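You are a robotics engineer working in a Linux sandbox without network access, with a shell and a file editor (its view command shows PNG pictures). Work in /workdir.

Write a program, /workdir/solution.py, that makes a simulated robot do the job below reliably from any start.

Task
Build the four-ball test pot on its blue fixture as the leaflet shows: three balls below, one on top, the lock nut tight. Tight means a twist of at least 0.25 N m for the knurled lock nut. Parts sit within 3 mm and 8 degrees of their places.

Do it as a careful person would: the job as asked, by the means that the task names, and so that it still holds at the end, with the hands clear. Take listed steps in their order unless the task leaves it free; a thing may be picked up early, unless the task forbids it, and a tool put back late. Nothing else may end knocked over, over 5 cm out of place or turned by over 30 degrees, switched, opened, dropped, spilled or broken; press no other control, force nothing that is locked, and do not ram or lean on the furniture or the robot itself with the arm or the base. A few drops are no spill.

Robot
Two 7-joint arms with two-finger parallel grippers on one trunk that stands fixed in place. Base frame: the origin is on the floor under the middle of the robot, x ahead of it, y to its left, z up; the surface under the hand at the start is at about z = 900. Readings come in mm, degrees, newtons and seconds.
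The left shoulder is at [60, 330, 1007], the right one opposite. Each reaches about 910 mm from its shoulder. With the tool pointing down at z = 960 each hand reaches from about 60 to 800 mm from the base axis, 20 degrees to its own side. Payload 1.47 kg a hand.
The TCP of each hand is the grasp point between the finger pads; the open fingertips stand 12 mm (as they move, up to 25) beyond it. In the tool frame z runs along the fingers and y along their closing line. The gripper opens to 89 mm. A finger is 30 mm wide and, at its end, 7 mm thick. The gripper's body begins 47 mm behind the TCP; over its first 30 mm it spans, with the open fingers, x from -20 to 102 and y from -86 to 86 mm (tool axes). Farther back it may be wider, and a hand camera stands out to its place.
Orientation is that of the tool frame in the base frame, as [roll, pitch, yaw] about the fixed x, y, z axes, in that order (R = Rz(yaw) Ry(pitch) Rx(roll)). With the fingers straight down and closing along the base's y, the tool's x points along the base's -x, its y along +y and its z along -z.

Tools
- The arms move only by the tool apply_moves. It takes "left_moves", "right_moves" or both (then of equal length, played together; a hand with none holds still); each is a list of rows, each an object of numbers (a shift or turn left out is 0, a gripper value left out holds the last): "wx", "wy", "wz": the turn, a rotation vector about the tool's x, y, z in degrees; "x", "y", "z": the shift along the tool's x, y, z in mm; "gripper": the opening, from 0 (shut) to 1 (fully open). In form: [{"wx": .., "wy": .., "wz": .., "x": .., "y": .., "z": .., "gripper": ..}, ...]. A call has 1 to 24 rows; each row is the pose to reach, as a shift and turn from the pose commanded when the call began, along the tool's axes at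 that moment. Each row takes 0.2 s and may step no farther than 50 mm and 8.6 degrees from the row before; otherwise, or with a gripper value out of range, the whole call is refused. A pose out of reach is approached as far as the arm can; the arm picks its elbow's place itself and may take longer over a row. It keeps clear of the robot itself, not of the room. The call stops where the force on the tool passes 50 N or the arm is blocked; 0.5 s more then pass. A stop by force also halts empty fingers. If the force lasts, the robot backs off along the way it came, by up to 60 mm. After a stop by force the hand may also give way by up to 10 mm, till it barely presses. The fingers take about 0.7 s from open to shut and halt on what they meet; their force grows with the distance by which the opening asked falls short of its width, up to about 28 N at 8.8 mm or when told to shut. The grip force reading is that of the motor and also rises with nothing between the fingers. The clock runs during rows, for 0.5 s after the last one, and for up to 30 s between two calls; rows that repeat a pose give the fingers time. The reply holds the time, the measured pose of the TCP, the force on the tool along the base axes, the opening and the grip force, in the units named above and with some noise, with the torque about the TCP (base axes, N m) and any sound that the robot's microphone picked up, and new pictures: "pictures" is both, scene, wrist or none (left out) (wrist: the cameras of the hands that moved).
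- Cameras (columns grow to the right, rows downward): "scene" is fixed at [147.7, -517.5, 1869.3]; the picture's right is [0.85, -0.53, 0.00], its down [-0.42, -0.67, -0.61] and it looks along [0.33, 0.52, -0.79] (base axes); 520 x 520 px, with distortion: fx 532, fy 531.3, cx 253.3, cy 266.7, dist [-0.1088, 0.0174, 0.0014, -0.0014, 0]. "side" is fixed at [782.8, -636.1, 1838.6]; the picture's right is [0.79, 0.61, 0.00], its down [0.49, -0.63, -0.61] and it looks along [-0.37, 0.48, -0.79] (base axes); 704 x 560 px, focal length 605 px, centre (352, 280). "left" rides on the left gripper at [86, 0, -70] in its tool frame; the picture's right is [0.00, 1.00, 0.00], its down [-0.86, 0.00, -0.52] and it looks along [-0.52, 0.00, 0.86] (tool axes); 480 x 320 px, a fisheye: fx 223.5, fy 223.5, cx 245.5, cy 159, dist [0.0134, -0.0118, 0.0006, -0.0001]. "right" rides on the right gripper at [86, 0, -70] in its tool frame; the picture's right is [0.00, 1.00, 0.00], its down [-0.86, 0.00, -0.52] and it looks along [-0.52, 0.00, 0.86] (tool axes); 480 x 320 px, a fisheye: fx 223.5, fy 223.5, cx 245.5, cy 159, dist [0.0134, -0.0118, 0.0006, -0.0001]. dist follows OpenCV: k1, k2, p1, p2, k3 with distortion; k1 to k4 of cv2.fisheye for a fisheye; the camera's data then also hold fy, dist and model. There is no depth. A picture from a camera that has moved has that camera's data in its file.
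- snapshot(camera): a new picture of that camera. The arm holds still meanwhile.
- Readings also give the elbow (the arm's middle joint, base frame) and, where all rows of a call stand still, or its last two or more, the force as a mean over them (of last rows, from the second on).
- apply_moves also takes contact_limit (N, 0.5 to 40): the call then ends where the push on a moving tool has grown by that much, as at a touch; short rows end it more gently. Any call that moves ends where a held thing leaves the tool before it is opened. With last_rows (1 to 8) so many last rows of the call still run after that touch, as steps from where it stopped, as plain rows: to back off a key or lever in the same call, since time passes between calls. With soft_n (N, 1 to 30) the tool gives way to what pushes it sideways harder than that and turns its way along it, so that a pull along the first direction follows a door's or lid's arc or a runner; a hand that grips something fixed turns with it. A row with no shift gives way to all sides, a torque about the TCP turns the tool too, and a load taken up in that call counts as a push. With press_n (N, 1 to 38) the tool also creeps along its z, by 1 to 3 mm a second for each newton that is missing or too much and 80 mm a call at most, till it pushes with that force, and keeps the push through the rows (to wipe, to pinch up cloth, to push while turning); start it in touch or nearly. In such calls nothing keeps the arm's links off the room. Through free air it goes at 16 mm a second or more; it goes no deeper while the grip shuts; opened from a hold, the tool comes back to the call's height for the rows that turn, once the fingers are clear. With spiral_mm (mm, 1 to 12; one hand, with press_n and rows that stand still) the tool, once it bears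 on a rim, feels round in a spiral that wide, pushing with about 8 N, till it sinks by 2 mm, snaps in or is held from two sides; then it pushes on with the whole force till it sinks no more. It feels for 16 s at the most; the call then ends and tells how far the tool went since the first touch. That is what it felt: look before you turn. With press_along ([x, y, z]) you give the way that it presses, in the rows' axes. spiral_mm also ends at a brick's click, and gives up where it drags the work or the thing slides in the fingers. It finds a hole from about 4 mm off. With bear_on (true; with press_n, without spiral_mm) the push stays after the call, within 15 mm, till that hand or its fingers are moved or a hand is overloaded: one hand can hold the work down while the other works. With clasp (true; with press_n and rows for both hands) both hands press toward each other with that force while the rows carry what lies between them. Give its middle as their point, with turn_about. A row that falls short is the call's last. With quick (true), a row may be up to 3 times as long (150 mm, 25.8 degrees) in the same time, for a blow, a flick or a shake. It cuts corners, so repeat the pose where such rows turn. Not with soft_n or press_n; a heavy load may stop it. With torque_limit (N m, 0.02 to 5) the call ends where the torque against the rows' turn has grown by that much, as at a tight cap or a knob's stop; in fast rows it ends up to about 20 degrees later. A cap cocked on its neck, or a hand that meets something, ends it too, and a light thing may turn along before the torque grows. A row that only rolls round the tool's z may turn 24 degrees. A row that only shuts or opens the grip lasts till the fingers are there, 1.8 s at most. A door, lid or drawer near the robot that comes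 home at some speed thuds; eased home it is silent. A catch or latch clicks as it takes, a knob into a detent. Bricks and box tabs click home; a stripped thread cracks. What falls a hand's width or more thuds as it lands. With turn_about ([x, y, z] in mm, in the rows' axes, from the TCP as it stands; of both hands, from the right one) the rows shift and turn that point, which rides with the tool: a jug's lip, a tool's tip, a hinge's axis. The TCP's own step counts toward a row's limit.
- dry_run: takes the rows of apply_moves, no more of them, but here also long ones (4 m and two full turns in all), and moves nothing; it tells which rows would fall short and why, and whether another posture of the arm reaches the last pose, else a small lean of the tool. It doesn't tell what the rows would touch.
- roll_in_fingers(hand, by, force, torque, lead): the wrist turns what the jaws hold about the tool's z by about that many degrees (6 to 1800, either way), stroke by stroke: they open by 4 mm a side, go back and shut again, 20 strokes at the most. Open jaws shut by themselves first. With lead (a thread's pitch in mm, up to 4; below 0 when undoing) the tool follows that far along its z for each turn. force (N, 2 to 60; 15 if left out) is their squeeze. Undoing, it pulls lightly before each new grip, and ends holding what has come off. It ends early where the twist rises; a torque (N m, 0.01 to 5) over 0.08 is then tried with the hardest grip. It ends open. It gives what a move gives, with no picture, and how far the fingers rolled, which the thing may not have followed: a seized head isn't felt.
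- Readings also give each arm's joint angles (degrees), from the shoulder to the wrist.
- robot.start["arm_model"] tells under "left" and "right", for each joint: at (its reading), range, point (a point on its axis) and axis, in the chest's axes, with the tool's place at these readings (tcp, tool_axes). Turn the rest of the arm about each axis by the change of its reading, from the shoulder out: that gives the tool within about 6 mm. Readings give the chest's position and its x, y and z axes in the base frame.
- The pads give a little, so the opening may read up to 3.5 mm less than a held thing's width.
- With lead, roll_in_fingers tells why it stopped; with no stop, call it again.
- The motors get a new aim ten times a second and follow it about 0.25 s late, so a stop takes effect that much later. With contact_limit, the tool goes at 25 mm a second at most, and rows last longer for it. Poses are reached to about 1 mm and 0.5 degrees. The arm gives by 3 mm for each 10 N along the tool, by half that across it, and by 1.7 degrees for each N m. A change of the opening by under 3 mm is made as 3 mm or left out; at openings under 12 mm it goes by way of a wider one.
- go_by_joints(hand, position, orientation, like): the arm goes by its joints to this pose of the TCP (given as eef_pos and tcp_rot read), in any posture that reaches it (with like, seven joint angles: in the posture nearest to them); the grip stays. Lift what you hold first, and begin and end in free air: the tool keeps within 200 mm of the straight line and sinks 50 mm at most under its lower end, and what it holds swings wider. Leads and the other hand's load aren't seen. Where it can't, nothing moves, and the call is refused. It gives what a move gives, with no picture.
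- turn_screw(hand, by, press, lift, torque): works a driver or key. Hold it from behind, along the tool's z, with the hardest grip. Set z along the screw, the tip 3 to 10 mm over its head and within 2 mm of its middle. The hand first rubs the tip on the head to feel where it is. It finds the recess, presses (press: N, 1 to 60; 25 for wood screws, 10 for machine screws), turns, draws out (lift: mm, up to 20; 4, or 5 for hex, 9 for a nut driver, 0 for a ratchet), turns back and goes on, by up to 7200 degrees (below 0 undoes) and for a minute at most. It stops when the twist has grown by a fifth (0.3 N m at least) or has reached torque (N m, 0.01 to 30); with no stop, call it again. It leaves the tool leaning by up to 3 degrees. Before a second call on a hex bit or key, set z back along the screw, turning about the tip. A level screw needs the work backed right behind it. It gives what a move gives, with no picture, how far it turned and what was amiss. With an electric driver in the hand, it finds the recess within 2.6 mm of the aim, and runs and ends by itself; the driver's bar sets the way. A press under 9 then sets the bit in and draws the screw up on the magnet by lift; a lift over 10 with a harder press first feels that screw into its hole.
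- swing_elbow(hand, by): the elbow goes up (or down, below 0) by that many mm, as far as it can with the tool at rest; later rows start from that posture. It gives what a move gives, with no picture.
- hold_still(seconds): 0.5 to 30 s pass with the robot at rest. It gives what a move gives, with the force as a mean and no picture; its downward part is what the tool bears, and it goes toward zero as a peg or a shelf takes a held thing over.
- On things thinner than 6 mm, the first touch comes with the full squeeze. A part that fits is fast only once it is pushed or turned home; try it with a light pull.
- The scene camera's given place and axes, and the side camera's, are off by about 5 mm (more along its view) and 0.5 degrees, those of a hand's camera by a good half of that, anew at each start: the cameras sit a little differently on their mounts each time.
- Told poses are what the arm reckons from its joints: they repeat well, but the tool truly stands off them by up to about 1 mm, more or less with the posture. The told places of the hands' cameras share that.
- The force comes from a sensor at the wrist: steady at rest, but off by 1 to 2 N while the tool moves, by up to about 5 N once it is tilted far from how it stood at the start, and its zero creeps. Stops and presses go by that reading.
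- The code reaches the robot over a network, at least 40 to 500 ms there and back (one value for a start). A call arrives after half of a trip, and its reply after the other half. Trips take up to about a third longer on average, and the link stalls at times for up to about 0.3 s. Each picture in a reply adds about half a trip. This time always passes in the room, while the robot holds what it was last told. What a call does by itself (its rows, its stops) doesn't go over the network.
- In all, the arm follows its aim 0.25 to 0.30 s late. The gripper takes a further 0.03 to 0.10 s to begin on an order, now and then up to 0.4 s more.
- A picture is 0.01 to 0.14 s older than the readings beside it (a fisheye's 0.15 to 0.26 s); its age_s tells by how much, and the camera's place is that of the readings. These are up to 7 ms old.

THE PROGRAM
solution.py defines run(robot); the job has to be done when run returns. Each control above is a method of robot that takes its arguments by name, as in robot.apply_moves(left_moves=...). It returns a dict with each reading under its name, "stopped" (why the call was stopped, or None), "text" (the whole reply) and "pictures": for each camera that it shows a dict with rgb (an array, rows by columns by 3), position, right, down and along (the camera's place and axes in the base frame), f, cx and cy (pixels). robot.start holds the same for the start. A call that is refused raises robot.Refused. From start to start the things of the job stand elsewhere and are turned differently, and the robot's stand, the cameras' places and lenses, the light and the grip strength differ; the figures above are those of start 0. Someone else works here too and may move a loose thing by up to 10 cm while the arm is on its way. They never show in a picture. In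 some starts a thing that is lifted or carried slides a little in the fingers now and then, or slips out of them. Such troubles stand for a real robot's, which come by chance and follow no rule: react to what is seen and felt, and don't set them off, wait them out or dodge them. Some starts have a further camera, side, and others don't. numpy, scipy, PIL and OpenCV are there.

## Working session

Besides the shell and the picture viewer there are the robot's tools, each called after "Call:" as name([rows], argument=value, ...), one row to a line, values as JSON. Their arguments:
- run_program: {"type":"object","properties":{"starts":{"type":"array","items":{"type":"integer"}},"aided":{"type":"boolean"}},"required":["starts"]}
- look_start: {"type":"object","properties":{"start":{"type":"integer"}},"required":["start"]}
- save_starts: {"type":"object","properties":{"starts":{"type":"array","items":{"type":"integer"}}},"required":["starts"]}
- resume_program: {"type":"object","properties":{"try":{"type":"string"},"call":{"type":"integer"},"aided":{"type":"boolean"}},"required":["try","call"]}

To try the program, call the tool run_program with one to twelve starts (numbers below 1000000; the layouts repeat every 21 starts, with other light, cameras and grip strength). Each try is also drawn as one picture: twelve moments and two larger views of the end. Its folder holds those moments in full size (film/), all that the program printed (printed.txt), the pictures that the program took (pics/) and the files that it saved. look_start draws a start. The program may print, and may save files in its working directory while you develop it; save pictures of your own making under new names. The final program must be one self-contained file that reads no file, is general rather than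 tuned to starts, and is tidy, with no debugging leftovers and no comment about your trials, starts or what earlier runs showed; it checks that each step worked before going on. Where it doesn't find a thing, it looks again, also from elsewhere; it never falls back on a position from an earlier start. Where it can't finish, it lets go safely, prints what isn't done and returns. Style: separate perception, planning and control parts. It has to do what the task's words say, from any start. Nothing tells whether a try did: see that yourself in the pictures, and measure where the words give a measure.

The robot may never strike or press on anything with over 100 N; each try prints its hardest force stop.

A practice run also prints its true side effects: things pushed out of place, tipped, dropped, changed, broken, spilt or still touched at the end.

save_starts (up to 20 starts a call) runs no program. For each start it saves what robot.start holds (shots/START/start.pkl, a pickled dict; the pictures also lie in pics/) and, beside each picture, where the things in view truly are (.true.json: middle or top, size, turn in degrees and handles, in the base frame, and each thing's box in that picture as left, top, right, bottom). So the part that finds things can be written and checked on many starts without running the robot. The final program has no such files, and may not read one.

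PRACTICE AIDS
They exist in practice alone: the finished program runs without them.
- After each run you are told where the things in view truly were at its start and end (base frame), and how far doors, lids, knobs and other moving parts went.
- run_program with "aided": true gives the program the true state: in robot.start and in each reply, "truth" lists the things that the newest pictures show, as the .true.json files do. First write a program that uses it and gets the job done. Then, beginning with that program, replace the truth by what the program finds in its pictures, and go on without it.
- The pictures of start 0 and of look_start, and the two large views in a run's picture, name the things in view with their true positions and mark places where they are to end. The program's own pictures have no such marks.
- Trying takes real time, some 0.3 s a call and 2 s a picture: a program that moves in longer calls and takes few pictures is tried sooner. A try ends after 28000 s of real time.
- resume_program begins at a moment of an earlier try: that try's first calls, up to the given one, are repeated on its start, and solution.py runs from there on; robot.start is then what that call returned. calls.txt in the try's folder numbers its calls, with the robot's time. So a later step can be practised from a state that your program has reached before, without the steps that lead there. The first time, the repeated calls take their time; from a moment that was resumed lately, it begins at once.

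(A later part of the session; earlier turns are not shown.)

```bash
cd /workdir && cat src/a_catalogue.py src/b_camera.py src/c_search.py
```

```text
"""Builds the four-ball test pot on its blue fixture.

The file has five parts: the catalogue (shapes of the kit and of the hand), perception
(pictures to places), planning (places to hand poses), control (hand poses to robot calls)
and the job (the leaflet's steps, each one checked).  Units: mm, degrees, newtons.
"""
from copy import copy
from dataclasses import dataclass, field, replace
from functools import lru_cache
from itertools import compress, product

import cv2
import numpy as np
from scipy import ndimage
from scipy.optimize import least_squares
from scipy.spatial.transform import Rotation

# ======================================================================================
# Catalogue
# ======================================================================================

HANDS = ("left", "right")
TABLE_Z = 900.0
WORK_AREA = ((200.0, -620.0), (1000.0, 620.0))


@dataclass(frozen=True)
class Kind:
    """A part of the kit.  Its frame has the origin in the middle of its foot and z up."""
    name: str
    outline: tuple          # (radius, height) round its section, foot first, then outside, then bore
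    faces: tuple = ()       # (colour, inner radius, outer radius, height) of faces seen from above
    rims: tuple = ()        # (radius, height) of the edges that mark it from above
    grip_height: float = 2  # of the fingertips above its foot

    @property
    def radius(self):
        return max(r for r, _ in self.outline)

    @property
    def section(self):
        """The sides of its section, each as a pair of points."""
        outline = self.outline + ((0, 0),) * (self.outline[-1][0] == 0)
        return list(zip(outline, outline[1:] + outline[:1]))

    @property
    def colour(self):
        return self.faces[0][0].replace("plain", "steel")

    @property
    def height(self):
        return max(z for _, z in self.outline)


BALL_R = 6.35
DISC = Kind("thrust disc", ((25, 0), (25, 8.5), (6.7, 8.5), (6.7, 0)),
            (("bronze", 9, 23, 9),), ((25, 8), (6.8, 8)))
POT = Kind("ball pot", ((27, 0), (27, 21.6), (22.5, 22), (22.5, 31.6), (18.6, 31.6), (18.6, 26), (0, 26)),
           (("plain", 0, 25, 28),), ((27, 21), (22.5, 31), (18.6, 31), (18.6, 26)), 6)
CUP = Kind("ball cup", ((18, 0), (18, 11.5), (14, 11.5), (14, 3), (0, 3)),
           (("black", 0, 16, 8),), ((18, 8),), 5)
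RING = Kind("clamp ring", ((22, 0), (22, 10.7), (9.5, 10.7), (14, 4), (18.7, 4), (18.7, 0)),
            (("brass", 11.5, 20, 11),), ((22, 10), (9.5, 10.5)), 3)
NUT = Kind("lock nut", ((29, 0), (29, 25.5), (14.5, 26), (14.5, 35.5), (10.6, 35.5), (10.6, 20), (23, 20), (23, 0)),
           (("plain", 17, 27, 26), ("shade", 0, 8, 32)), ((29, 25), (14.5, 35), (10.6, 35)), 6)
COLLAR = Kind("splash collar", ((27, 0), (27, 11.6), (15, 11.6), (15, 0)),
              (("green", 17, 25, 12),), ((27, 11), (15, 11)), 3)
CHUCK = Kind("ball chuck", ((10.2, 0), (10.2, 33.6), (6.6, 34), (6.6, 45.7), (0, 45.7)),
             (("black", 0, 7, 8), ("black", 0, 7, 20)), ((10, 33), (6.5, 45.5)), 21)
BALL = Kind("test ball", ((BALL_R, 0), (BALL_R, 2 * BALL_R), (0, 2 * BALL_R)), grip_height=2.5)
TURNED_PARTS = (COLLAR, DISC, RING, CUP, CHUCK, NUT, POT)

HANDLE_R, HANDLE_Z, HANDLE_END = 4.0, 11.0, 92.0
HANDLE = (20, HANDLE_END, -HANDLE_R, HANDLE_R, HANDLE_Z - HANDLE_R, HANDLE_Z + HANDLE_R)

# The fixture's frame has its origin on the table under the pin and x toward the two posts.
PLATE = (-47.3, 99.4, -44.4, 44.4)
PLATE_H = 11.6
LABEL = (22.8, 73.6, -38.15, -25.55)
SCREWS, SCREW_R, SCREW_H = tuple(product((-38.55, 90.1), (-35.2, 35.2))), 4.45, 1.4
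PIN_R, PIN_H = 6.05, 14.5
POSTS, POSTS_H = (73.0, 89.0, -15.0, 15.0), 46.0
BOARD, BOARD_PLATE_H = (-75.0, 75.0, -22.0, 22.0), 9.0
BOARD_SEATS, BOARD_H = (-61.0, 61.0, -7.0, 7.0), 16.0


@dataclass(frozen=True)
class Step:
    """A step of the leaflet: a part and its seat in the fixture's frame."""
    kind: Kind
    seat: tuple             # where its foot ends
    entry: float            # the height of the rim that its foot has to pass
    drop: float = 0.0       # how far above its seat the fingers have to let go

    @property
    def approach(self):
        """From how far above the place of letting go the hand feels its way down."""
        return self.entry + 9 - self.seat[2] - self.drop


TRIO_R, TRIO_Z, TRIO_ANGLES = 7.4, 50.2, (90.0, -150.0, -30.0)
LOWER_BALL, TOP_BALL = Step(BALL, (0, 0, TRIO_Z), 63, 11.5), Step(BALL, (0, 0, 61.4), 68, 4)
STEPS = (Step(DISC, (0, 0, 11.8), 26.5), Step(POT, (0, 0, 20.8), 37), Step(CUP, (0, 0, 46.8), 53, 0.5),
         LOWER_BALL, LOWER_BALL, LOWER_BALL, Step(RING, (0, 0, 54.7), 63), TOP_BALL, Step(NUT, (0, 0, 44), 74, 6),
         Step(COLLAR, (0, 0, 70), 80), Step(CHUCK, (0, 0, 69), 83))
UPRIGHT = 6.0               # the most that a part may tilt and still count as standing
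CHUCK_PLAY = 2.2            # how far off the axis the middle of the seated chuck may be left
PITCH, NUT_TURN = 1.5, 1440 # the lock nut's thread, and the turn that takes it down
TIGHT = 0.45                # the twist in N m that the lock nut gets

# The leaflet's frame has its origin in the middle of its lower edge and y away from the reader.
LEAFLET_WIDTH, LEAFLET_LENGTH, LEAFLET_FOOT, LEAFLET_LEAN = 420.0, 304.0, 193.0, 30.0
LEAFLET_MARKS = (("green", -150, 52, 12), ("green", 38, 70, 8), ("green", 135, 43, 13), ("warm", -50, 140, 10),
                 ("blue", 58, 26, 10), ("blue", 175, 57, 8), ("blue", 115, 25, 7), ("blue", -165, 230, 12),
                 ("paper", -100, 50, 12), ("paper", -5, 45, 8), ("paper", 80, 68, 10), ("paper", -185, 60, 10))

CAMERA_AT = np.array([86.0, 0.0, -70.0])    # in the tool frame
CAMERA_LEAN = 31.1
FULL_GAP = 89.0
FINGER_HALF_WIDTH = 15.0


def fingertip(gap):
    """How far the fingertips stand beyond the TCP: they swing on links 55 mm long."""
    return float(np.sqrt(55.0 ** 2 - ((gap - 18.0) / 2) ** 2) - 30.0)


def hand_boxes(gap):
    """The hand as boxes (x0, x1, y0, y1, z0, z1) in the tool frame; the fingers come first."""
    tip, inner = fingertip(gap), gap / 2
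    finger = ((-15, 15, inner, inner + 7.5, tip - 16, tip), (-16, 16, inner, inner + 12, tip - 50, tip - 16),
              (-10, 10, inner, inner + 22, tip - 62, tip - 38), (-10, 10, max(inner - 20, 0), inner + 42, -75, tip - 56))
    boxes = [box for x0, x1, y0, y1, z0, z1 in finger for box in ((x0, x1, y0, y1, z0, z1), (x0, x1, -y1, -y0, z0, z1))]
    return boxes + [(-24, 24, -52, 52, -70, -47), (-38, 38, -55, 55, -160, -70), (-64, -30, -25, 25, -115, -65),
                    (68, 104, -18, 18, -95, -55), (38, 70, -8, 8, -130, -80), (-48, 48, -48, 48, -290, -160)]


def wrap(angle):
    return (angle + 180.0) % 360.0 - 180.0


def heading(vector):
    return float(np.degrees(np.arctan2(vector[1], vector[0])))


def toward(angle):
    """Level unit vector(s) for an angle about z."""
    angle = np.radians(angle)
    return np.stack([np.cos(angle), np.sin(angle), 0 * angle], -1)


def turn_z(angle):
    cos, sin = np.cos(np.radians(angle)), np.sin(np.radians(angle))
    return np.array([[cos, -sin, 0], [sin, cos, 0], [0, 0, 1]])


def turn_y(angle):
    cos, sin = np.cos(np.radians(angle)), np.sin(np.radians(angle))
    return np.array([[cos, 0, sin], [0, 1, 0], [-sin, 0, cos]])


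def corners(box):
    return np.array(list(product(box[0:2], box[2:4], box[4:6])), float)


@dataclass(eq=False)
class Frame:
    """A place and an orientation in the base frame."""
    at: np.ndarray
    axes: np.ndarray = field(default_factory=lambda: np.eye(3))

    @classmethod
    def level(cls, x, y, z=TABLE_Z, yaw=0.0):
        return cls(np.array([x, y, z], float), turn_z(yaw))

    @property
    def yaw(self):
        return heading(self.axes[:, 0])

    @property
    def tilt(self):
        return float(np.degrees(np.arccos(np.clip(self.axes[2, 2], -1, 1))))

    def place(self, points):
        return np.asarray(points, float) @ self.axes.T + self.at

    def local(self, points):
        return (np.asarray(points, float) - self.at) @ self.axes

    def carry(self, inner):
        return Frame(self.place(inner.at), self.axes @ inner.axes)

    def inverse(self):
        return Frame(-self.at @ self.axes, self.axes.T)

    def shifted(self, shift):
        return Frame(self.at + np.asarray(shift, float), self.axes)

    def raised(self, height):
        return self.shifted((0, 0, height))

    def distance(self, other):
        return float(np.linalg.norm(self.at[:2] - other.at[:2]))


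# ======================================================================================
# Perception: pictures
# ======================================================================================

class View:
    """One picture of a hand camera, with its geometry and its colours measured against the table's."""

    def __init__(self, picture, hand, tool, gap, mount):
        self.hand, self.tool, self.gap, self.mount = hand, tool, gap, mount
        self.rgb = picture["rgb"].astype(np.float32)
        axes = np.array([picture["right"], picture["down"], picture["along"]]).T
        self.told = Frame(np.array(picture["position"], float), Rotation.from_matrix(axes).as_matrix())
        self.focal = np.array([picture["f"], picture.get("fy", picture["f"])])
        self.centre = np.array([picture["cx"], picture["cy"]])
        self.dist = np.array(picture["dist"], float)
        rows, cols = np.indices(self.rgb.shape[:2])
        self.clear = np.linalg.norm((np.dstack([cols, rows]) - self.centre) / self.focal, axis=-1) < 1.02
        self.clear[:3], self.clear[-3:], self.clear[:, :3], self.clear[:, -3:] = False, False, False, False
        self.hide_hand()
        self._measure_colours()

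    @property
    def camera(self):
        """The camera's frame: the told one, put right by the mount error (shift, turn) found so far."""
        turn = Rotation.from_rotvec(self.mount[3:], degrees=True).as_matrix()
        return self.told.carry(Frame(self.mount[:3], turn))

    def remounted(self, mount):
        """This view as it would be with another mount error; None leaves it as it is."""
        if mount is None:
            return self
        view = copy(self)
        view.mount = mount
        return view

    def _stretch(self, angle):
        square, k = angle * angle, self.dist
        return 1 + square * (k[0] + square * (k[1] + square * (k[2] + square * k[3])))

    def project(self, points):
        local = self.camera.local(points)
        off_axis = np.hypot(local[..., 0], local[..., 1]) + 1e-9
        angle = np.minimum(np.arctan2(off_axis, local[..., 2]), 1.5)
        return self.centre + self.focal * local[..., :2] * (angle * self._stretch(angle) / off_axis)[..., None]

    def rays(self, pixels):
        flat = (np.asarray(pixels, float) - self.centre) / self.focal
        angle = bent = np.linalg.norm(flat, axis=-1) + 1e-9
        for _ in range(4):
            angle = bent / self._stretch(angle)
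        local = np.concatenate([flat * (np.sin(angle) / bent)[..., None], np.cos(angle)[..., None]], -1)
        return local @ self.camera.axes.T

    def on_level(self, pixels, z):
        """Where the rays through these pixels meet the level z."""
        rays, eye = self.rays(pixels), self.camera.at
        return eye + rays * ((z - eye[2]) / np.minimum(rays[..., 2], -1e-3))[..., None]

    def scale(self, points):
        """Pixels per mm at these points."""
        return self.focal[0] / np.linalg.norm(points - self.camera.at, axis=-1)

    @staticmethod
    def sample(image, pixels):
        """Bilinear samples of an image at pixels of any array shape; zero outside."""
        shape = pixels.shape[:-1]
        flat = pixels.reshape(-1, 2).astype(np.float32)
        padded = np.concatenate([flat, np.zeros((1024 - len(flat) % 1024, 2), np.float32)]).reshape(-1, 1024, 2)
        return warp(image, padded).reshape(-1, *image.shape[2:])[:len(flat)].reshape(shape + image.shape[2:])

    def sees(self, points):
        return self.sample(self.clear, self.project(points)) > 0.99

    def hide(self, points, margin=2):
        """Masks out what the convex body with these corners covers."""
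        share = np.linspace(0, 1, 12)[:, None, None, None]
        skin = (points[None, :, None] * share + points[None, None] * (1 - share)).reshape(-1, 3)
        rays = self.camera.local(skin)
        skin = skin[rays[:, 2] > 0.2 * np.linalg.norm(rays, axis=1)]
        if len(skin) > 2:
            cover = np.zeros(self.clear.shape, np.uint8)
            cv2.fillConvexPoly(cover, cv2.convexHull(np.round(self.project(skin)).astype(np.int32)), 1)
            self.clear &= cv2.dilate(cover, np.ones((2 * margin + 1,) * 2, np.uint8)) == 0

    def hide_hand(self):
        for box in hand_boxes(self.gap)[:8]:
            self.hide(self.tool.place(corners(box)), 2 if self.mount.any() else 8)
        self.clear[-22:] = False

    def _measure_colours(self):
        logs = np.log(blur(self.rgb, 0.7) + 8)
        light = logs.mean(-1)
        table = self.clear & (light > np.percentile(light[self.clear], 40))
        logs -= np.median(logs[table], axis=0)
        red, green, blue = np.moveaxis(logs, -1, 0)
        self.light = logs.mean(-1)
        self.warmth, self.greenness = red - blue, green - (red + blue) / 2
        grey = np.log(self.rgb.mean(-1) + 8)
        self.mottle = blur(np.abs(blur(grey, 0.8) - blur(grey, 2.2)), 0.8)
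        self.exposure = float(np.median(self.rgb[table]))
        self.edge_field = edge_field(self.rgb, 0.025 * self.exposure, 1)

    def colour(self, name):
        """How much each pixel, from 0 to 1, has this colour."""
        light, warmth, greenness = self.light, self.warmth, self.greenness
        neutral = lambda: ramp(np.abs(warmth), 0.3, 0.15) * ramp(np.abs(greenness), 0.15, 0.07)
        return {
            "green": lambda: ramp(greenness - 0.35 * np.maximum(warmth, 0), 0.1, 0.3),
            "warm": lambda: ramp(warmth, 0.25, 0.6),
            "bronze": lambda: ramp(warmth, 0.25, 0.6) * (0.5 + 0.5 * ramp(greenness - 0.22 * warmth, 0.04, -0.04)),
            "brass": lambda: ramp(warmth, 0.25, 0.6) * (0.5 + 0.5 * ramp(greenness - 0.22 * warmth, -0.04, 0.04)),
            "blue": lambda: ramp(warmth, -0.2, -0.36) * ramp(greenness, 0.2, 0.1),
            "slate": lambda: ramp(light, -0.3, -0.6) * ramp(warmth, -0.08, -0.16) * ramp(warmth, -0.42, -0.3),
            "black": lambda: ramp(light, -0.8, -1.25) * ramp(np.abs(warmth), 0.35, 0.22),
            "shade": lambda: ramp(light, -0.6, -1.1),
            "steel": lambda: neutral() * ramp(blur(self.mottle, 3), 0.01, 0.035),
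            "plain": lambda: neutral() * ramp(light, -1.3, -0.95),
            "paper": lambda: neutral() * ramp(light, -0.8, -0.5),
        }[name]()


def blur(image, sigma):
    return cv2.GaussianBlur(image, (0, 0), sigma)


def warp(image, pixels):
    return cv2.remap(image.astype(np.float32, copy=False), pixels, None, cv2.INTER_LINEAR)


def edge_field(image, floor, thinning):
    """Edges as doubled-angle vectors (x is the column), of length near 1 on any crest steeper than floor."""
    image = blur(image, 0.7)
    along_x, along_y = (cv2.Sobel(image, -1, *order, scale=1 / 8) for order in ((1, 0), (0, 1)))
    xx, yy, xy = (cv2.transform(a * b, np.full((1, 3), 1 / 3))
                  for a, b in ((along_x, along_x), (along_y, along_y), (along_x, along_y)))
    crest = cv2.dilate(xx + yy, np.ones((2 * thinning + 1,) * 2, np.uint8)) + floor ** 2
    return np.dstack([xx - yy, 2 * xy]) / crest[..., None]


def ramp(values, zero, one):
    return np.clip((values - zero) / (one - zero), 0, 1)


# ======================================================================================
# Perception: searching the table
# ======================================================================================

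class Chart:
    """A level grid on which several views vote; only what stands at the asked height adds up."""

    def __init__(self, views, low, high, step):
        self.views, self.low, self.step = views, np.array(low, float), step
        self.shape = tuple(int(np.ceil((b - a) / step / 4)) * 4 for a, b in zip(low, high))
        self._level, self._kept, self._maps = None, [], {}

    @classmethod
    def around(cls, views, at, reach, step=0.8):
        return cls(views, np.array(at[:2]) - reach, np.array(at[:2]) + reach, step)

    def xy(self, index):
        return self.low + np.asarray(index, float) * self.step

    def points(self, z):
        return np.dstack([self.xy(np.moveaxis(np.indices(self.shape), 0, -1)), np.full(self.shape, z)])

    def _layers(self, z):
        """For each view: the window of cells that it sees, its pixel and scale there, and how much its vote counts."""
        if self._level != z:
            self._level, self._kept = z, []
            rough = np.moveaxis(np.indices((self.shape[0] // 4 + 2, self.shape[1] // 4 + 2)), 0, -1) * 4 - 2.5
            points = np.dstack([self.xy(rough), np.full(rough.shape[:2], z)])
            for view in self.views:
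                pixels, scale = view.project(points), view.scale(points)
                weight = (max(view.camera.at[2] - z, 0) * scale ** 2 / view.focal[0]) ** 2
                rows, cols = np.nonzero(((view.sample(view.clear, pixels) > 0) & (weight > 0.02))[1:-1, 1:-1])
                if len(rows):
                    block = np.s_[rows.min():rows.max() + 3, cols.min():cols.max() + 3]
                    pixels, scale, weight = (cv2.resize(a[block].astype(np.float32), None, fx=4, fy=4)[4:-4, 4:-4]
                                             for a in (pixels, scale, weight))
                    window = np.s_[4 * rows.min():4 * rows.max() + 4, 4 * cols.min():4 * cols.max() + 4]
                    self._kept.append((view, window, pixels, scale, weight * (warp(view.clear, pixels) > 0.99)))
        return self._kept

    def vote(self, name, z, measure, doubt=0.02, channels=1):
        """The weighted mean over the views of measure(view, pixels, scale); doubt is the weight of a vote for nothing."""
        if (name, z) not in self._maps:
            total, weights = np.zeros(self.shape + (channels,), np.float32), np.full(self.shape, doubt, np.float32)
            for view, window, pixels, scale, weight in self._layers(z):
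                total[window] += np.atleast_3d(measure(view, pixels, scale)) * weight[..., None]
                weights[window] += weight
            self._maps[name, z] = np.squeeze(total / weights[..., None])
        return self._maps[name, z]

    def colour(self, name, z):
        return self.vote(name, round(z), lambda view, pixels, _: warp(view.colour(name), pixels))

    def _edge_field(self, view, pixels, _):
        return edge_field(warp(view.rgb, pixels), 0.025 * view.exposure * self.step, int(round(1.5 / self.step)))

    def _offsets(self, reach):
        half = int(np.ceil(reach / self.step)) + 1
        return (np.indices((2 * half + 1,) * 2) - half) * self.step

    def rim(self, radius, z):
        """How much of a level circle of this size shows round each cell."""
        edges = self.vote("edges", round(z), self._edge_field, channels=2)
        x, y = self._offsets(radius + 2)
        band = np.exp(-0.5 * ((np.hypot(x, y) - radius) / 0.7) ** 2)
        angle = 2 * np.arctan2(x, y)
        return sum(cv2.filter2D(edges[..., i], -1, band * wave / band.sum(), borderType=cv2.BORDER_CONSTANT)
                   for i, wave in enumerate((np.cos(angle), np.sin(angle))))

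    def patch(self, votes, inside, reach):
        """The mean of the votes over a shape, given as inside(x, y), round each cell."""
        kernel = inside(*self._offsets(reach)).astype(np.float32)
        return cv2.filter2D(votes, -1, kernel / kernel.sum(), borderType=cv2.BORDER_CONSTANT)

    def band(self, votes, inner, outer):
        return self.patch(votes, lambda x, y: (np.hypot(x, y) >= inner) & (np.hypot(x, y) <= outer), outer)

    def peaks(self, score, count, apart):
        """The best few places, as (score, x, y)."""
        score, found = score.copy(), []
        for _ in range(count):
            index = np.unravel_index(np.argmax(score), score.shape)
            found.append((float(score[index]), *self.xy(index)))
            cv2.circle(score, (int(index[1]), int(index[0])), int(apart / self.step), -1.0, -1)
        return found


def in_box(box, yaw, grow=0.0):
    """inside(x, y) for a rectangle (x0, x1, y0, y1) turned by yaw."""
    cos, sin, _ = toward(yaw)

    def inside(x, y):
        u, v = cos * x + sin * y, cos * y - sin * x
        return (u >= box[0] - grow) & (u <= box[1] + grow) & (v >= box[2] - grow) & (v <= box[3] + grow)
    return inside


def best_turned(chart, score_at, yaws):
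    """The best (score, frame) of score_at(yaw), a map over the chart."""
    score, x, y, yaw = max((*chart.peaks(score_at(yaw), 1, 1)[0], yaw) for yaw in yaws)
    return score, Frame.level(x, y, TABLE_Z, yaw)


def search_slab(chart, box, colour, z, mark=None):
    """A flat slab of one colour; mark is a light patch on it that tells its ends apart."""
    votes, paper, reach = chart.colour(colour, z), chart.colour("paper", z), np.abs(box).max() + 30

    def score_at(yaw):
        slab, margin = in_box(box, yaw), in_box(box, yaw, 10)
        score = chart.patch(votes, slab, reach) - chart.patch(votes, lambda x, y: margin(x, y) & ~slab(x, y), reach)
        return score * (0.6 + 0.4 * chart.patch(paper, in_box(mark, yaw), reach)) if mark else score

    _, rough = best_turned(chart, score_at, np.arange(-180, 180 if mark else 0, 12))
    return best_turned(chart, score_at, rough.yaw + np.arange(-8, 9, 2))


def search_fixture(views):
    return search_slab(Chart(views, *WORK_AREA, 3.0), PLATE, "blue", TABLE_Z + PLATE_H, LABEL)


def search_board(views):
    return search_slab(Chart(views, *WORK_AREA, 3.0), BOARD, "slate", TABLE_Z + 10)


def leaflet_point(across, up):
    lean = np.radians(LEAFLET_LEAN)
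    return np.array([across, up * np.sin(lean), up * np.cos(lean)])


def leaflet_corners():
    ends = (-LEAFLET_WIDTH / 2, LEAFLET_WIDTH / 2)
    return np.array([point for u in ends
                     for point in (leaflet_point(u, 0), leaflet_point(u, LEAFLET_LENGTH), (u, LEAFLET_FOOT, 0))])


def search_leaflet(views):
    """The stand with the leaflet, by the coloured drawings on its lower rows."""
    chart, marks = Chart(views, (400, -700), (1200, 700), 3.0), []
    for colour, across, up, radius in LEAFLET_MARKS:
        point = leaflet_point(across, up)
        votes = chart.band(chart.colour(colour, TABLE_Z + point[2]), 0, radius)
        marks.append((votes * (0.3 if colour == "paper" else 1), point))

    def score_at(yaw):
        moved = (ndimage.shift(votes, -np.round(turn_z(yaw) @ point / chart.step)[:2], order=0) for votes, point in marks)
        return sum(np.sqrt(np.maximum(votes, 0)) for votes in moved) / len(marks)

    _, rough = best_turned(chart, score_at, np.arange(-150, -29, 5))
    return best_turned(chart, score_at, rough.yaw + np.arange(-4, 5))


def part_votes(chart, kind, base):
    """How well an upright part with its foot at the height base fits each cell."""
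    rims = np.mean([np.maximum(chart.rim(r, base + z), 0) for r, z in kind.rims], axis=0)
    colours = np.mean([chart.band(chart.colour(colour, base + z), inner, outer)
                       for colour, inner, outer, z in kind.faces], axis=0)
    return rims * colours


def ball_votes(chart, base):
    """How well a ball lying at the height base fits each cell.

    A mirror ball is a mottled, colourless spot on smooth ground, lighter than the shade round it.
    """
    ways = toward(np.arange(0, 360, 30))[:, :2].astype(np.float32)

    def evidence(view, pixels, scale):
        around = lambda image, far, some: [warp(image, pixels + (far * BALL_R * scale)[..., None] * way) for way in some]
        looks = np.dstack([view.light, view.mottle, np.hypot(view.warmth, 2 * view.greenness)])
        light, mottle, colour = cv2.split(sum(around(looks, 0.6, ways[::2]) + around(looks, 0.3, ways[1::4])) / 9)
        lighter = sum(np.tanh((light - shade) / 0.08) for shade in around(view.light, 1.25, ways)) / len(ways)
        rougher = mottle / (mottle + np.median(around(view.mottle, 2.3, ways[:10:2]), axis=0) + 0.006)
        return ramp(lighter, -0.4, 0.8) * ramp(rougher, 0.5, 0.8) * ramp(light, -0.75, -0.45) * ramp(colour, 0.26, 0.12)

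    return blur(chart.vote("ball", base + 1.2 * BALL_R, evidence, 0.3), 1.0 / chart.step)
```

```bash
cd /workdir && cat src/d_fit.py src/e_scene.py
```

```text
# ======================================================================================
# Perception: fitting shapes to edges
# ======================================================================================

@dataclass
class Edges:
    """Points on a shape's visible edges with their directions; sign is +1 where the left is lighter."""
    points: np.ndarray
    tangents: np.ndarray
    signs: np.ndarray

    @classmethod
    def circle(cls, centre, radius, count, sign=0):
        angles = np.arange(count) * 360 / count
        return cls(np.array(centre, float) + radius * toward(angles), toward(angles + 90), np.full(count, sign))

    @classmethod
    def line(cls, start, end, count, sign=0):
        start, span = np.array(start, float), np.subtract(end, start)
        points = start + np.linspace(0.1, 0.9, count)[:, None] * span
        return cls(points, np.tile(span / np.linalg.norm(span), (count, 1)), np.full(count, sign))

    @classmethod
    def join(cls, parts):
        return cls(*(np.concatenate([getattr(part, name) for part in parts]) for name in ("points", "tangents", "signs")))

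    def only(self, keep):
        return Edges(self.points[keep], self.tangents[keep], self.signs[keep])


def in_solid(kind, points):
    """Which points, in the part's frame, lie inside its material."""
    radius, height = np.hypot(points[..., 0], points[..., 1]), points[..., 2]
    if kind is BALL:
        return np.hypot(radius, height - BALL_R) < BALL_R
    inside = np.zeros(radius.shape, bool)
    for (r0, z0), (r1, z1) in kind.section:
        if z0 != z1:
            inside ^= ((z0 > height) != (z1 > height)) & (radius < r0 + (height - z0) * (r1 - r0) / (z1 - z0))
    return inside


def sight_lines(points, eye):
    rays = eye - points
    steps = np.geomspace(1.0, 90.0, 36)[:, None]
    return points[:, None] + steps * (rays / np.linalg.norm(rays, axis=1, keepdims=True))[:, None]


def ball_edges(eye):
    centre = np.array([0, 0, BALL_R])
    sight = (eye - centre) / np.linalg.norm(eye - centre)
    first = np.cross(sight, (0.6, 0.8, 0))
    first /= np.linalg.norm(first)
    basis, flat = np.array([first, np.cross(sight, first), sight]), Edges.circle((0, 0, 0), BALL_R, 40)
    return Edges(centre + flat.points @ basis, flat.tangents @ basis, flat.signs)


def part_edges(kind, eye):
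    """The edges of a part that show to an eye at this place in the part's frame."""
    if kind is BALL:
        return ball_edges(eye)
    parts = [Edges.circle((0, 0, z), r, int(24 + 2 * r)) for r, z in kind.outline if r > 0]
    for (r0, z0), (r1, z1) in zip(kind.outline, kind.outline[1:]):
        if r0 == r1 and z1 > z0 and np.hypot(*eye[:2]) > r0 + 0.15 * abs(eye[2]):
            for side in (-1, 1):
                foot = r0 * toward(heading(eye) + side * np.degrees(np.arccos(r0 / np.hypot(*eye[:2]))))
                parts.append(Edges.line(foot + (0, 0, z0), foot + (0, 0, z1), int((z1 - z0) / 2)))
    edges = Edges.join(parts)
    return edges.only(~in_solid(kind, sight_lines(edges.points, eye)).any(1))


def fixture_edges(eye):
    def round_box(box):
        ring = [(box[0], box[2]), (box[1], box[2]), (box[1], box[3]), (box[0], box[3])]
        return zip(ring, ring[1:] + ring[:1])

    facing = (eye[1] < PLATE[2], eye[0] > PLATE[1], eye[1] > PLATE[3], eye[0] < PLATE[0])
    parts = [Edges.line((*a, z), (*b, z), 24, -1) for (a, b), z in zip(round_box(PLATE), np.where(facing, 0, PLATE_H))]
    parts += [Edges.line((*a, PLATE_H), (*b, PLATE_H), count, 1) for (a, b), count in zip(round_box(LABEL), (20, 8) * 2)]
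    parts += [Edges.circle((*screw, PLATE_H + SCREW_H), SCREW_R, 12, 1) for screw in SCREWS]
    return Edges.join(parts + [Edges.circle((0, 0, PLATE_H + PIN_H), PIN_R, 20, 1)])


def visible_edges(view, shape, frame, hiders=()):
    """The shape's edges that are in the picture and not behind a hider, a (kind, frame)."""
    eye = view.camera.at
    edges = fixture_edges(frame.local(eye)) if shape is PLATE else part_edges(shape, frame.local(eye))
    edges = edges.only(view.sees(frame.place(edges.points)))
    for kind, place in hiders:
        edges = edges.only(~in_solid(kind, place.local(sight_lines(frame.place(edges.points), eye))).any(1))
    return edges


def in_picture(view, edges, frame):
    """Pixels of the edge points, and unit normals there that point to their left."""
    pixels = view.project(frame.place(edges.points))
    along = view.project(frame.place(edges.points + 0.2 * edges.tangents)) - pixels
    along /= np.linalg.norm(along, axis=-1, keepdims=True) + 1e-9
    return pixels, np.stack([along[..., 1], -along[..., 0]], -1)


def edge_support(view, edges, frame, shifts=np.zeros((1, 3))):
    """For each shift of the frame and each point: the evidence, up to 1, of an edge in the right direction."""
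    _, normals = in_picture(view, edges, frame)
    doubled = np.stack([normals[:, 0] ** 2 - normals[:, 1] ** 2, 2 * normals[:, 0] * normals[:, 1]], -1)
    found = view.sample(view.edge_field, view.project(frame.place(edges.points) + shifts[:, None]))
    return np.maximum((found * doubled).sum(-1), 0)


def support(views, shape, frame, shifts=np.zeros((1, 3)), hiders=(), doubt=0):
    """The share, from 0 to 1, of the shape's edges that the views bear out; near views count more.

    doubt is a number of points that count as not borne out: it favours a frame that explains more edges.
    """
    total, count = np.zeros(len(shifts)), 4.0
    for view in views:
        edges, weight = visible_edges(view, shape, frame, hiders), view.scale(frame.at) ** 2
        if len(edges.points):
            total += weight * edge_support(view, edges, frame, shifts).sum(-1)
        count += weight * (len(edges.points) + doubt)
    return total / count


@lru_cache(maxsize=None)
def material(kind):
    """Points spread through a part's material, in its frame."""
    across, up = np.linspace(-kind.radius, kind.radius, 14), np.linspace(0, kind.height, 10)[1::2]
    points = np.array(list(product(across, across, up)))
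    return points[in_solid(kind, points)]


@lru_cache(maxsize=None)
def skin(kind, handle=True):
    """Points on a part's surface that mark its extent, in its frame."""
    faces = [((r0 + r1) / 2, z0) for (r0, z0), (r1, _) in kind.section if abs(r1 - r0) > 8]
    points = [Edges.circle((0, 0, z), r, 20).points for r, z in list(kind.outline) + faces]
    if kind is POT and handle:
        points += [corners((x, x, *HANDLE[2:]))[:4] for x in np.linspace(*HANDLE[:2], 9)]
    return np.vstack(points)


def colour_support(views, kind, frame):
    """How far the part's colour shows where the views would see it, from 0 to 1."""
    points, total, count = frame.place(material(kind)), 0.0, 1.0
    for view in views:
        seen = view.sees(points)
        total += view.sample(view.colour(kind.colour), view.project(points))[seen].sum()
        count += seen.sum()
    return total / count


def level_shifts(reach, step):
    steps = np.arange(-round(reach / step), round(reach / step) + 1) * step
    return np.array([(x, y, 0) for x in steps for y in steps if np.hypot(x, y) <= reach + 1e-6])


def match_edges(view, edges, frame, window):
    """Pairs each edge point with the steepest step across it, within window pixels."""
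    pixels, normals = in_picture(view, edges, frame)
    offsets = np.arange(-window - 1, window + 1.01, 0.25)
    across = pixels[:, None] + offsets[:, None] * normals[:, None]
    sideways = 0.7 * normals[:, None, ::-1] * (1, -1)
    profile = sum(view.sample(view.rgb, across + side * sideways) for side in (-1, 0, 1)) / 3
    slope = (profile[:, 6:] - profile[:, :-6]) / 1.5
    signs = edges.signs[:, None]
    slope = np.where(signs == 0, np.sqrt((slope ** 2).mean(-1)), signs * slope.mean(-1))
    best, each = np.clip(slope.argmax(1), 1, slope.shape[1] - 2), np.arange(len(pixels))
    before, peak, after = (slope[each, best + k] for k in (-1, 0, 1))
    offset = offsets[best + 3] + 0.25 * np.clip(0.5 * (before - after) / (before - 2 * peak + after - 1e-9), -1, 1)
    good = (peak > 0.025 * view.exposure) & (peak >= before) & (peak >= after)
    return edges.points[good], (pixels + offset[:, None] * normals)[good], normals[good]


def align(views, shape, frame_of, start, slack, windows, hiders=(), mount_of=lambda values: None):
    """Adjusts values, each free by about its slack, till the shape at frame_of(values) lies on the edges."""
    start = values = np.array(start, float)
    for window in windows:
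        frame, matches = frame_of(values), []
        for view in views:
            view = view.remounted(mount_of(values))
            edges = visible_edges(view, shape, frame, hiders)
            if len(edges.points):
                matches.append((view, *match_edges(view, edges, frame, window)))

        def misses(trial):
            place, mount = frame_of(trial), mount_of(trial)
            off = np.concatenate([((view.remounted(mount).project(place.place(points)) - pixels) * normals).sum(1)
                                  for view, points, pixels, normals in matches] + [[]])
            soft = max(0.5, window / 5)
            return np.concatenate([soft * np.sign(off) * np.sqrt(np.log1p((off / soft) ** 2)), 0.5 * (trial - start) / slack])

        values = least_squares(misses, values, max_nfev=12).x
    return values


def views_of(views, at, count):
    """The views that show this place best."""
    around = np.asarray(at) + 12 * toward(np.arange(0, 360, 45))
    merit = [view.sees(around).mean() ** 2 * view.scale(np.asarray(at)) for view in views]
    return [views[i] for i in np.argsort(merit)[::-1][:count] if merit[i] > 0.1]


def with_handle(views, frame, reach=180.0):
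    """The pot's frame turned, by reach at most, to where its handle shows as a ribbon of lengthwise edges."""
    turns, total = np.arange(-reach, reach, 0.5), 0.0
    along = toward(turns)[:, None, None]
    for view in views:
        across = np.cross(along, frame.local(view.camera.at) - 60 * along - (0, 0, HANDLE_Z))
        across /= np.linalg.norm(across, axis=-1, keepdims=True)
        points = (np.linspace(36, HANDLE_END - 3, 14)[:, None, None] * along
                  + np.linspace(-HANDLE_R, HANDLE_R, 9)[:, None] * across + (0, 0, HANDLE_Z))
        edges = Edges(points.reshape(-1, 3), np.broadcast_to(along, points.shape).reshape(-1, 3), None)
        found = edge_support(view, edges, frame)[0] * view.sees(frame.place(edges.points))
        total = total + found.reshape(len(turns), -1).sum(1) * view.scale(frame.at) ** 2
    return Frame(frame.at, frame.axes @ turn_z(turns[np.argmax(ndimage.gaussian_filter1d(total + 0 * turns, 1.0))]))


def fit_upright(views, kind, guess, reach, hiders=()):
    """The frame of an upright part within reach of the guess, and how well the views bear it out."""
    shifts = level_shifts(reach, 0.8)
    frame = guess.shifted(shifts[np.argmax(support(views, kind, guess, shifts, hiders))])
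    frame_of = lambda values: frame.shifted((*values, 0))
    frame = frame_of(align(views, kind, frame_of, (0, 0), 2.0, (2.0, 1.5), hiders))
    return frame, float(support(views, kind, frame, hiders=hiders)[0])


def attitudes(step=12.0):
    """Orientations that point a part's axis in all directions, about step degrees apart."""
    return [turn_z(azimuth) @ turn_y(tilt)
            for tilt in np.linspace(0, 180, 2 * round(90 / step) + 1)
            for azimuth in np.linspace(0, 360, max(round(360 * np.sin(np.radians(tilt)) / step), 1), endpoint=False)]


def fit_freely(views, kind, guess, hiders=()):
    """The frame near the guess, in any attitude, at which the part lies on the edges."""
    middle = np.array([0, 0, kind.height / 2])

    def frame_of(values):
        axes = guess.axes @ Rotation.from_rotvec((*values[3:], 0), degrees=True).as_matrix()
        return Frame(guess.place(middle) + values[:3] - axes @ middle, axes)

    return frame_of(align(views, kind, frame_of, np.zeros(5), np.array([2, 2, 1, 5, 5]), (3.0, 2.0, 1.5), hiders))


def calibrate(views, fixture):
    """One hand's mount error, and the fixture's frame as that arm reckons, from its views of the fixture."""
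    frame_of = lambda v: Frame.level(*v[6:])
    start, slack = (*np.zeros(6), *fixture.at, fixture.yaw), np.array([3, 3, 3, 0.3, 0.3, 0.3, 10, 10, 0.3, 5]) / 8
    values = align(views, PLATE, frame_of, start, slack, (10, 7, 5, 3, 2, 1.5), mount_of=lambda v: v[:6])
    return values[:6], frame_of(values)


# ======================================================================================
# Perception: what stands where
# ======================================================================================

def box_distance(points, frame, box):
    low, high = np.array(box[0::2]), np.array(box[1::2])
    beyond = np.abs(frame.local(points) - (low + high) / 2) - (high - low) / 2
    return np.linalg.norm(np.maximum(beyond, 0), axis=-1) + np.minimum(beyond.max(-1), 0)


def cylinder_distance(points, frame, radius, height):
    local = frame.local(points)
    out, over = np.hypot(local[..., 0], local[..., 1]) - radius, np.abs(local[..., 2] - height / 2) - height / 2
    return np.hypot(np.maximum(out, 0), np.maximum(over, 0)) + np.minimum(np.maximum(out, over), 0)


def leaflet_distance(points, frame):
    """Never more than the true distance to the wedge that the leaflet's stand fills."""
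    x, y, z = np.moveaxis(frame.local(points), -1, 0)
    top, lean = leaflet_point(0, LEAFLET_LENGTH), np.radians(LEAFLET_LEAN)
    front, side = z * np.sin(lean) - y * np.cos(lean), np.abs(x) - LEAFLET_WIDTH / 2
    section = np.maximum.reduce([front, z - top[2], y - LEAFLET_FOOT])
    return np.hypot(np.maximum(section, 0), np.maximum(side, 0)) + np.minimum(np.maximum(section, side), 0)


@dataclass(eq=False)
class Item:
    """A part and where it was last seen."""
    kind: Kind
    frame: Frame

    @property
    def middle(self):
        return self.frame.place((0, 0, self.kind.height / 2))

    def distance(self, points):
        if self.kind is BALL:
            return np.linalg.norm(points - self.middle, axis=-1) - BALL_R
        rims = {r: z for r, z in self.kind.outline[1:4:2] if r > 0}
        parts = [cylinder_distance(points, self.frame, r, z + 0.4) for r, z in rims.items()]
        if self.kind is POT:
            parts.append(box_distance(points, self.frame, HANDLE))
        return np.minimum.reduce(parts)


@dataclass
class Scene:
    """What is known of the table."""
    fixture: Frame = None
    leaflet: Frame = None
    board: Frame = None
    loose: list = field(default_factory=list)
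    built: list = field(default_factory=list)
    failures: list = field(default_factory=list)    # tool frames of grasps that did not work

    def distance(self, points, skip=()):
        """From each point to the nearest thing on the table, the table itself aside."""
        parts = [item.distance(points) for item in self.loose + self.built if item not in skip]
        if self.fixture:
            parts += [box_distance(points, self.fixture, (*PLATE, 0, PLATE_H + 0.4)),
                      box_distance(points, self.fixture, (*POSTS, 0, POSTS_H)),
                      cylinder_distance(points, self.fixture, PIN_R, PLATE_H + PIN_H + 1)]
        if self.board:
            parts += [box_distance(points, self.board, (*BOARD, 0, BOARD_PLATE_H)),
                      box_distance(points, self.board, (*BOARD_SEATS, 0, BOARD_H))]
        if self.leaflet:
            parts.append(leaflet_distance(points, self.leaflet) - 4)
        return np.minimum.reduce(parts + [np.full(points.shape[:-1], 500.0)])

    def missing(self, kind):
        """How many parts of this kind are at no known place."""
        return sum(step.kind is kind for step in STEPS) - sum(item.kind is kind for item in self.loose + self.built)

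    def belonging(self, at):
        """How likely, up to 1, a thing at this place is one of the kit's: these lie round the fixture."""
        return 0.2 + 0.8 * ramp(np.linalg.norm((at - self.fixture.at)[..., :2], axis=-1), 600, 470)

    def is_solid(self, points):
        """Which points lie in the material of a thing on the table."""
        parts = [in_solid(item.kind, item.frame.local(points)) for item in self.loose + self.built]
        parts += [box_distance(points, item.frame, HANDLE) < 0 for item in self.loose + self.built if item.kind is POT]
        return np.any(parts + [replace(self, loose=[], built=[]).distance(points) < 0], axis=0)

    def relief(self, chart):
        """The height of the topmost surface over each cell of a chart."""
        heights = np.full(chart.shape, TABLE_Z)
        for z in TABLE_Z + np.arange(1, 120, 2.0):
            heights[self.is_solid(chart.points(z))] = z + 1
        return heights

    def hiders(self, at):
        """The parts near this place, as they may hide a thing there."""
        return [(item.kind, item.frame) for item in self.loose + self.built if item.kind is not BALL and item.distance(at) < 45]

    def in_sight(self, eye, target, skip=()):
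        """Whether nothing stands between."""
        return self.distance(np.linspace(eye, target, 40)[:-3], skip).min() > 1


@dataclass
class Load:
    """A part in the fingers; hold is its frame in the tool frame, and lean is the hand's when it sets it down."""
    kind: Kind
    hold: Frame
    lean: float

    def tool_for(self, frame):
        """The tool frame that brings the part to this frame."""
        return frame.carry(self.hold.inverse())


def locate_parts(views, scene, kinds, area=WORK_AREA):
    """Those of these parts that the views show upright on the table."""
    chart, options, found = Chart(views, *area, 1.5), [], []
    for kind in kinds:
        for votes, x, y in chart.peaks(part_votes(chart, kind, TABLE_Z) * scene.belonging(chart.points(TABLE_Z)), 3, 15):
            near = views_of(views, (x, y, TABLE_Z + kind.height / 2), 4)
            frame, shown = fit_upright(near, kind, Frame.level(x, y), 2.5)
            if votes > 0.12 and shown > 0.27:
                options.append((votes * shown, Item(kind, with_handle(near, frame) if kind is POT else frame)))
    for _, item in sorted(options, key=lambda option: -option[0]):
        taken = replace(scene, loose=[other for other in scene.loose + found if other.kind is not BALL])
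        if all(other.kind is not item.kind for other in found) and taken.distance(item.frame.at + (0, 0, 4)) > item.kind.radius - 6:
            found.append(item)
    return found


def spot_fallen(views, scene, kind, area):
    """The few places where the part's colour shows most: on the open table, and on or by other things."""
    chart, spots, best = Chart(views, *area, 4.0), {False: [], True: []}, []
    for z in TABLE_Z + np.array([10, 24, 44, 64, 84]):
        points = chart.points(z)
        room, off_leaflet = scene.distance(points), leaflet_distance(points, scene.leaflet) > 15 if scene.leaflet else True
        votes = chart.band(chart.colour(kind.colour, z) * (room > 2), 0, kind.radius + 2) * scene.belonging(points) * off_leaflet
        for crowded in (False, True) if z < TABLE_Z + 30 else (True,):
            spots[crowded] += [(score, (x, y, z)) for score, x, y in chart.peaks(votes * ((room < 25) == crowded), 4, 20)]
    for crowded, count in ((False, 2), (True, 5)):
        for score, at in sorted(spots[crowded], reverse=True):
            if score > 0.1 and len(best) < count and all(np.linalg.norm((at - other)[:2]) > 18 for other in best):
                best.append(np.array(at))
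    return best


def fit_fallen(views, scene, kind, near):
    """The part resting in any attitude about this place, as (score, item)."""
    chart, shifts, guesses = Chart.around(views, near, 64, 2.0), level_shifts(16, 2.0), []
    relief, hiders = scene.relief(chart), scene.hiders(near)
    for axes in attitudes():
        frame = Frame(near - axes[:, 2] * kind.height / 2, axes)
        points = frame.place(skin(kind, False)) + shifts[:, None]
        rows, cols = np.moveaxis(np.round((points[..., :2] - chart.low) / chart.step).astype(int), -1, 0)
        resting = shifts + np.outer((relief[rows, cols] - points[..., 2]).max(1), (0, 0, 1))
        shown = support(views, kind, frame, resting, doubt=60)
        guesses.append((shown.max(), frame.shifted(resting[np.argmax(shown)])))
    seats = [scene.fixture.carry(Frame(np.add(step.seat, (0, 0, step.drop)))) for step in STEPS if step.kind is kind]
    flat = [guesses[0][1], guesses[-1][1]] + [seat for seat in seats if seat.distance(Frame(near)) < 20]
    fits = [(1.15, fit_upright(views, kind, frame, 2, hiders)[0]) for frame in flat]
    fits += [(1.0, fit_freely(views, kind, frame, hiders)) for _, frame in sorted(guesses, key=lambda guess: -guess[0])[:10]]
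    score, frame = max(((favour * likeness(views, scene, kind, frame), frame) for favour, frame in fits), key=lambda fit: fit[0])
    if frame.tilt > 90 and kind in (DISC, COLLAR, CUP):
        frame = turned_over(kind, frame)
    if kind is CUP and hollowness(views, frame) < 0.05:
        frame = turned_over(kind, frame)
    return score, Item(kind, with_handle(views, frame) if kind is POT else frame)


def turned_over(kind, frame):
    return frame.carry(Frame(np.array([0, 0, kind.height]), turn_y(180)))


def hollowness(views, frame):
    """How much darker the cup's upper face is just inside its wall than on the wall and in the middle."""
    radii, dips = np.arange(4, 16.1, 0.5), []
    points = frame.place(toward(np.arange(0, 360, 10))[:, None] * radii[:, None] + (0, 0, CUP.height))
    for view in views:
        light = view.sample(view.light, view.project(points))
        light = ndimage.uniform_filter1d(light, 3, axis=0, mode="wrap")
        dip = np.minimum(light[:, radii < 7].mean(1), light[:, radii > 14].max(1)) - light[:, (radii > 7) & (radii <= 14)].min(1)
        dips.append(np.percentile(dip * view.sees(points).all(1), 75))
    return float(np.mean(dips))


def likeness(views, scene, kind, frame):
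    """How well the views bear out a part at this frame, by its edges and its colour."""
    edges = support(views, kind, frame, hiders=scene.hiders(frame.at), doubt=60)[0]
    return float(edges * np.sqrt(colour_support(views, kind, frame)) * (1 - scene.is_solid(frame.place(material(kind))).mean()) ** 2)


def locate_balls(views, scene, area=WORK_AREA):
    """What looks like loose balls, on the table or on top of a flat thing, as (votes, item), the likeliest first."""
    decks = [(scene.fixture.place((26, 0, 0)), 90, PLATE_H)] + [(scene.board.at, 80, BOARD_PLATE_H)] * bool(scene.board)
    decks += [(item.frame.at, 30, item.frame.at[2] + item.kind.height - TABLE_Z)
              for item in scene.loose + scene.built[-1:] if item.kind in (DISC, RING, COLLAR)]
    charts = [(Chart(views, *area, 1.5), 0.0)] + [(Chart.around(views, at, reach, 1.0), top) for at, reach, top in decks]
    options, found = [], []
    for chart, top in charts:
        for votes, x, y in chart.peaks(ball_votes(chart, TABLE_Z + top), 12 if top else 60, 8):
            foot = np.array([x, y, TABLE_Z + top])
            u, v, _ = scene.fixture.local(foot)
            borne = not top or scene.is_solid(foot - (0, 0, 2))
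            if borne and scene.distance(foot + np.outer((BALL_R, 20), (0, 0, 1))).min() > BALL_R - 2.5:
                decoy = in_box(LABEL, 0)(u, v) or np.linalg.norm(np.subtract(SCREWS, (u, v)), axis=1).min() < 6
                options.append((votes * (0.3 if decoy else 1) * scene.belonging(foot), foot))
    for votes, foot in sorted(options, key=lambda option: -option[0]):
        if votes > 0.04 and all(np.linalg.norm(foot[:2] - item.frame.at[:2]) > 10 for _, item in found):
            found.append((votes, Item(BALL, Frame(foot))))
    return found


def confirm_ball(views, scene, guess):
    """The ball that close views show about where the guess lies, or None."""
    found = locate_balls(views, scene, (guess.frame.at[:2] - 40, guess.frame.at[:2] + 40))
    return next((item for votes, item in found if votes > 0.42 and item.frame.distance(guess.frame) < 20), None)


def relocate_ball(view, guess, reach):
    shifts = level_shifts(reach, 0.5)
    middle = guess.at + (0, 0, BALL_R)
    circle = BALL_R * view.scale(middle) * toward(np.arange(0, 360, 20))[:, :2]
    core, rim, ground = (view.sample(view.mottle, view.project(middle + shifts)[:, None] + far * circle) for far in (0.25, 0.6, 1.7))
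    inside = (core.mean(1) + 2 * rim.mean(1)) / 3
    rougher = inside / (inside + np.median(ground, axis=1) + 0.02)
    best = np.argmax(rougher ** 2 * (support([view], BALL, guess, shifts) + 0.2) * np.exp(-(shifts ** 2).sum(1) / 100))
    return guess.shifted(shifts[best]) if rougher[best] > 0.45 else None


def relocate(view, item, reach, hiders=()):
    """The part's frame if this close view shows it within reach of where it was, else None."""
    if item.kind is BALL:
        return relocate_ball(view, item.frame, reach)
    frame, shown = fit_upright([view], item.kind, item.frame, reach, hiders)
    return frame if shown > 0.22 else None


def refit_load(view, load):
    """The load as this view shows it: it may have slid down between the fingers, and the pot may have swivelled."""
    held, slides = view.tool.carry(load.hold), np.arange(0, 12.1, 0.5)
    shown = support([view], load.kind, held, np.outer(slides, (0, 0, -1))) * (1 - 0.01 * slides)
    slide = slides[np.argmax(shown)]
    if slide >= 2.5 and shown.max() > max(0.25, 1.2 * shown[0]):
        held = held.raised(-slide)
    return replace(load, hold=view.tool.inverse().carry(with_handle([view], held, 12) if load.kind is POT else held))


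def is_seated(view, item, beneath):
    """Whether the view shows the part in its place on those beneath it."""
    hiders = [(other.kind, other.frame) for other in beneath if other.kind is not BALL]
    frame, shown = fit_upright([view], item.kind, item.frame, 3, hiders)
    swivel = wrap(with_handle([view], frame, 60).yaw - frame.yaw) if item.kind is POT else 0
    return shown > 0.27 and colour_support([view], item.kind, frame) > 0.25 and abs(swivel) < 6


def locate_chuck(views, seat):
    """The chuck in the nut's neck, where it may lean; None if it is not there."""
    hiders = [(NUT, Frame(seat - (0, 0, 25)))]
    shown = lambda frame: support(views, CHUCK, frame, hiders=hiders)[0]
    leaning = [Frame(seat, Rotation.from_rotvec(lean, degrees=True).as_matrix()) for lean in level_shifts(9, 1.5)]
    frame = fit_freely(views, CHUCK, max(leaning, key=shown), hiders)
    return Item(CHUCK, frame) if shown(frame) > 0.3 and frame.tilt < 11 and frame.at[2] < seat[2] + 3 else None


def locate_bedded(view, fixture):
    """The frames of the balls in the cup: light spots on its black floor."""
    feet = fixture.place(level_shifts(TRIO_R + 1.5, 0.5) + (0, 0, TRIO_Z))
    middles, spot = feet + (0, 0, 1.5 * BALL_R), level_shifts(4.5, 1.0)[:, :2]
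    pixels = view.project(middles)[:, None] + spot * view.scale(middles)[:, None, None]
    light, found = view.sample(ramp(view.light, -1.1, -0.3) * view.clear, pixels).mean(1), []
    while light.max() > 0.4:
        found.append(Frame(feet[np.argmax(light)]))
        light[np.linalg.norm(feet - found[-1].at, axis=1) < 9] = 0
    return found


def within(area, item):
    return np.all((item.frame.at[:2] > area[0]) & (item.frame.at[:2] < area[1]))


def widened(area):
    return np.subtract(area[0], 35), np.add(area[1], 35)


def stock_of_parts(views, scene, area):
    """The loose things, with the upright parts in this area brought up to date from the views."""
    kept = [item for item in scene.loose if item.kind is BALL or item.frame.tilt > UPRIGHT or not within(area, item)]
    kinds = [kind for kind in TURNED_PARTS if all(item.kind is not kind for item in kept + scene.built)]
    found = locate_parts(views, replace(scene, loose=kept), kinds, widened(area))
    unseen = [kind for kind in kinds if all(item.kind is not kind for item in found)]
    return kept + found + [item for item in scene.loose if item.kind in unseen]
```

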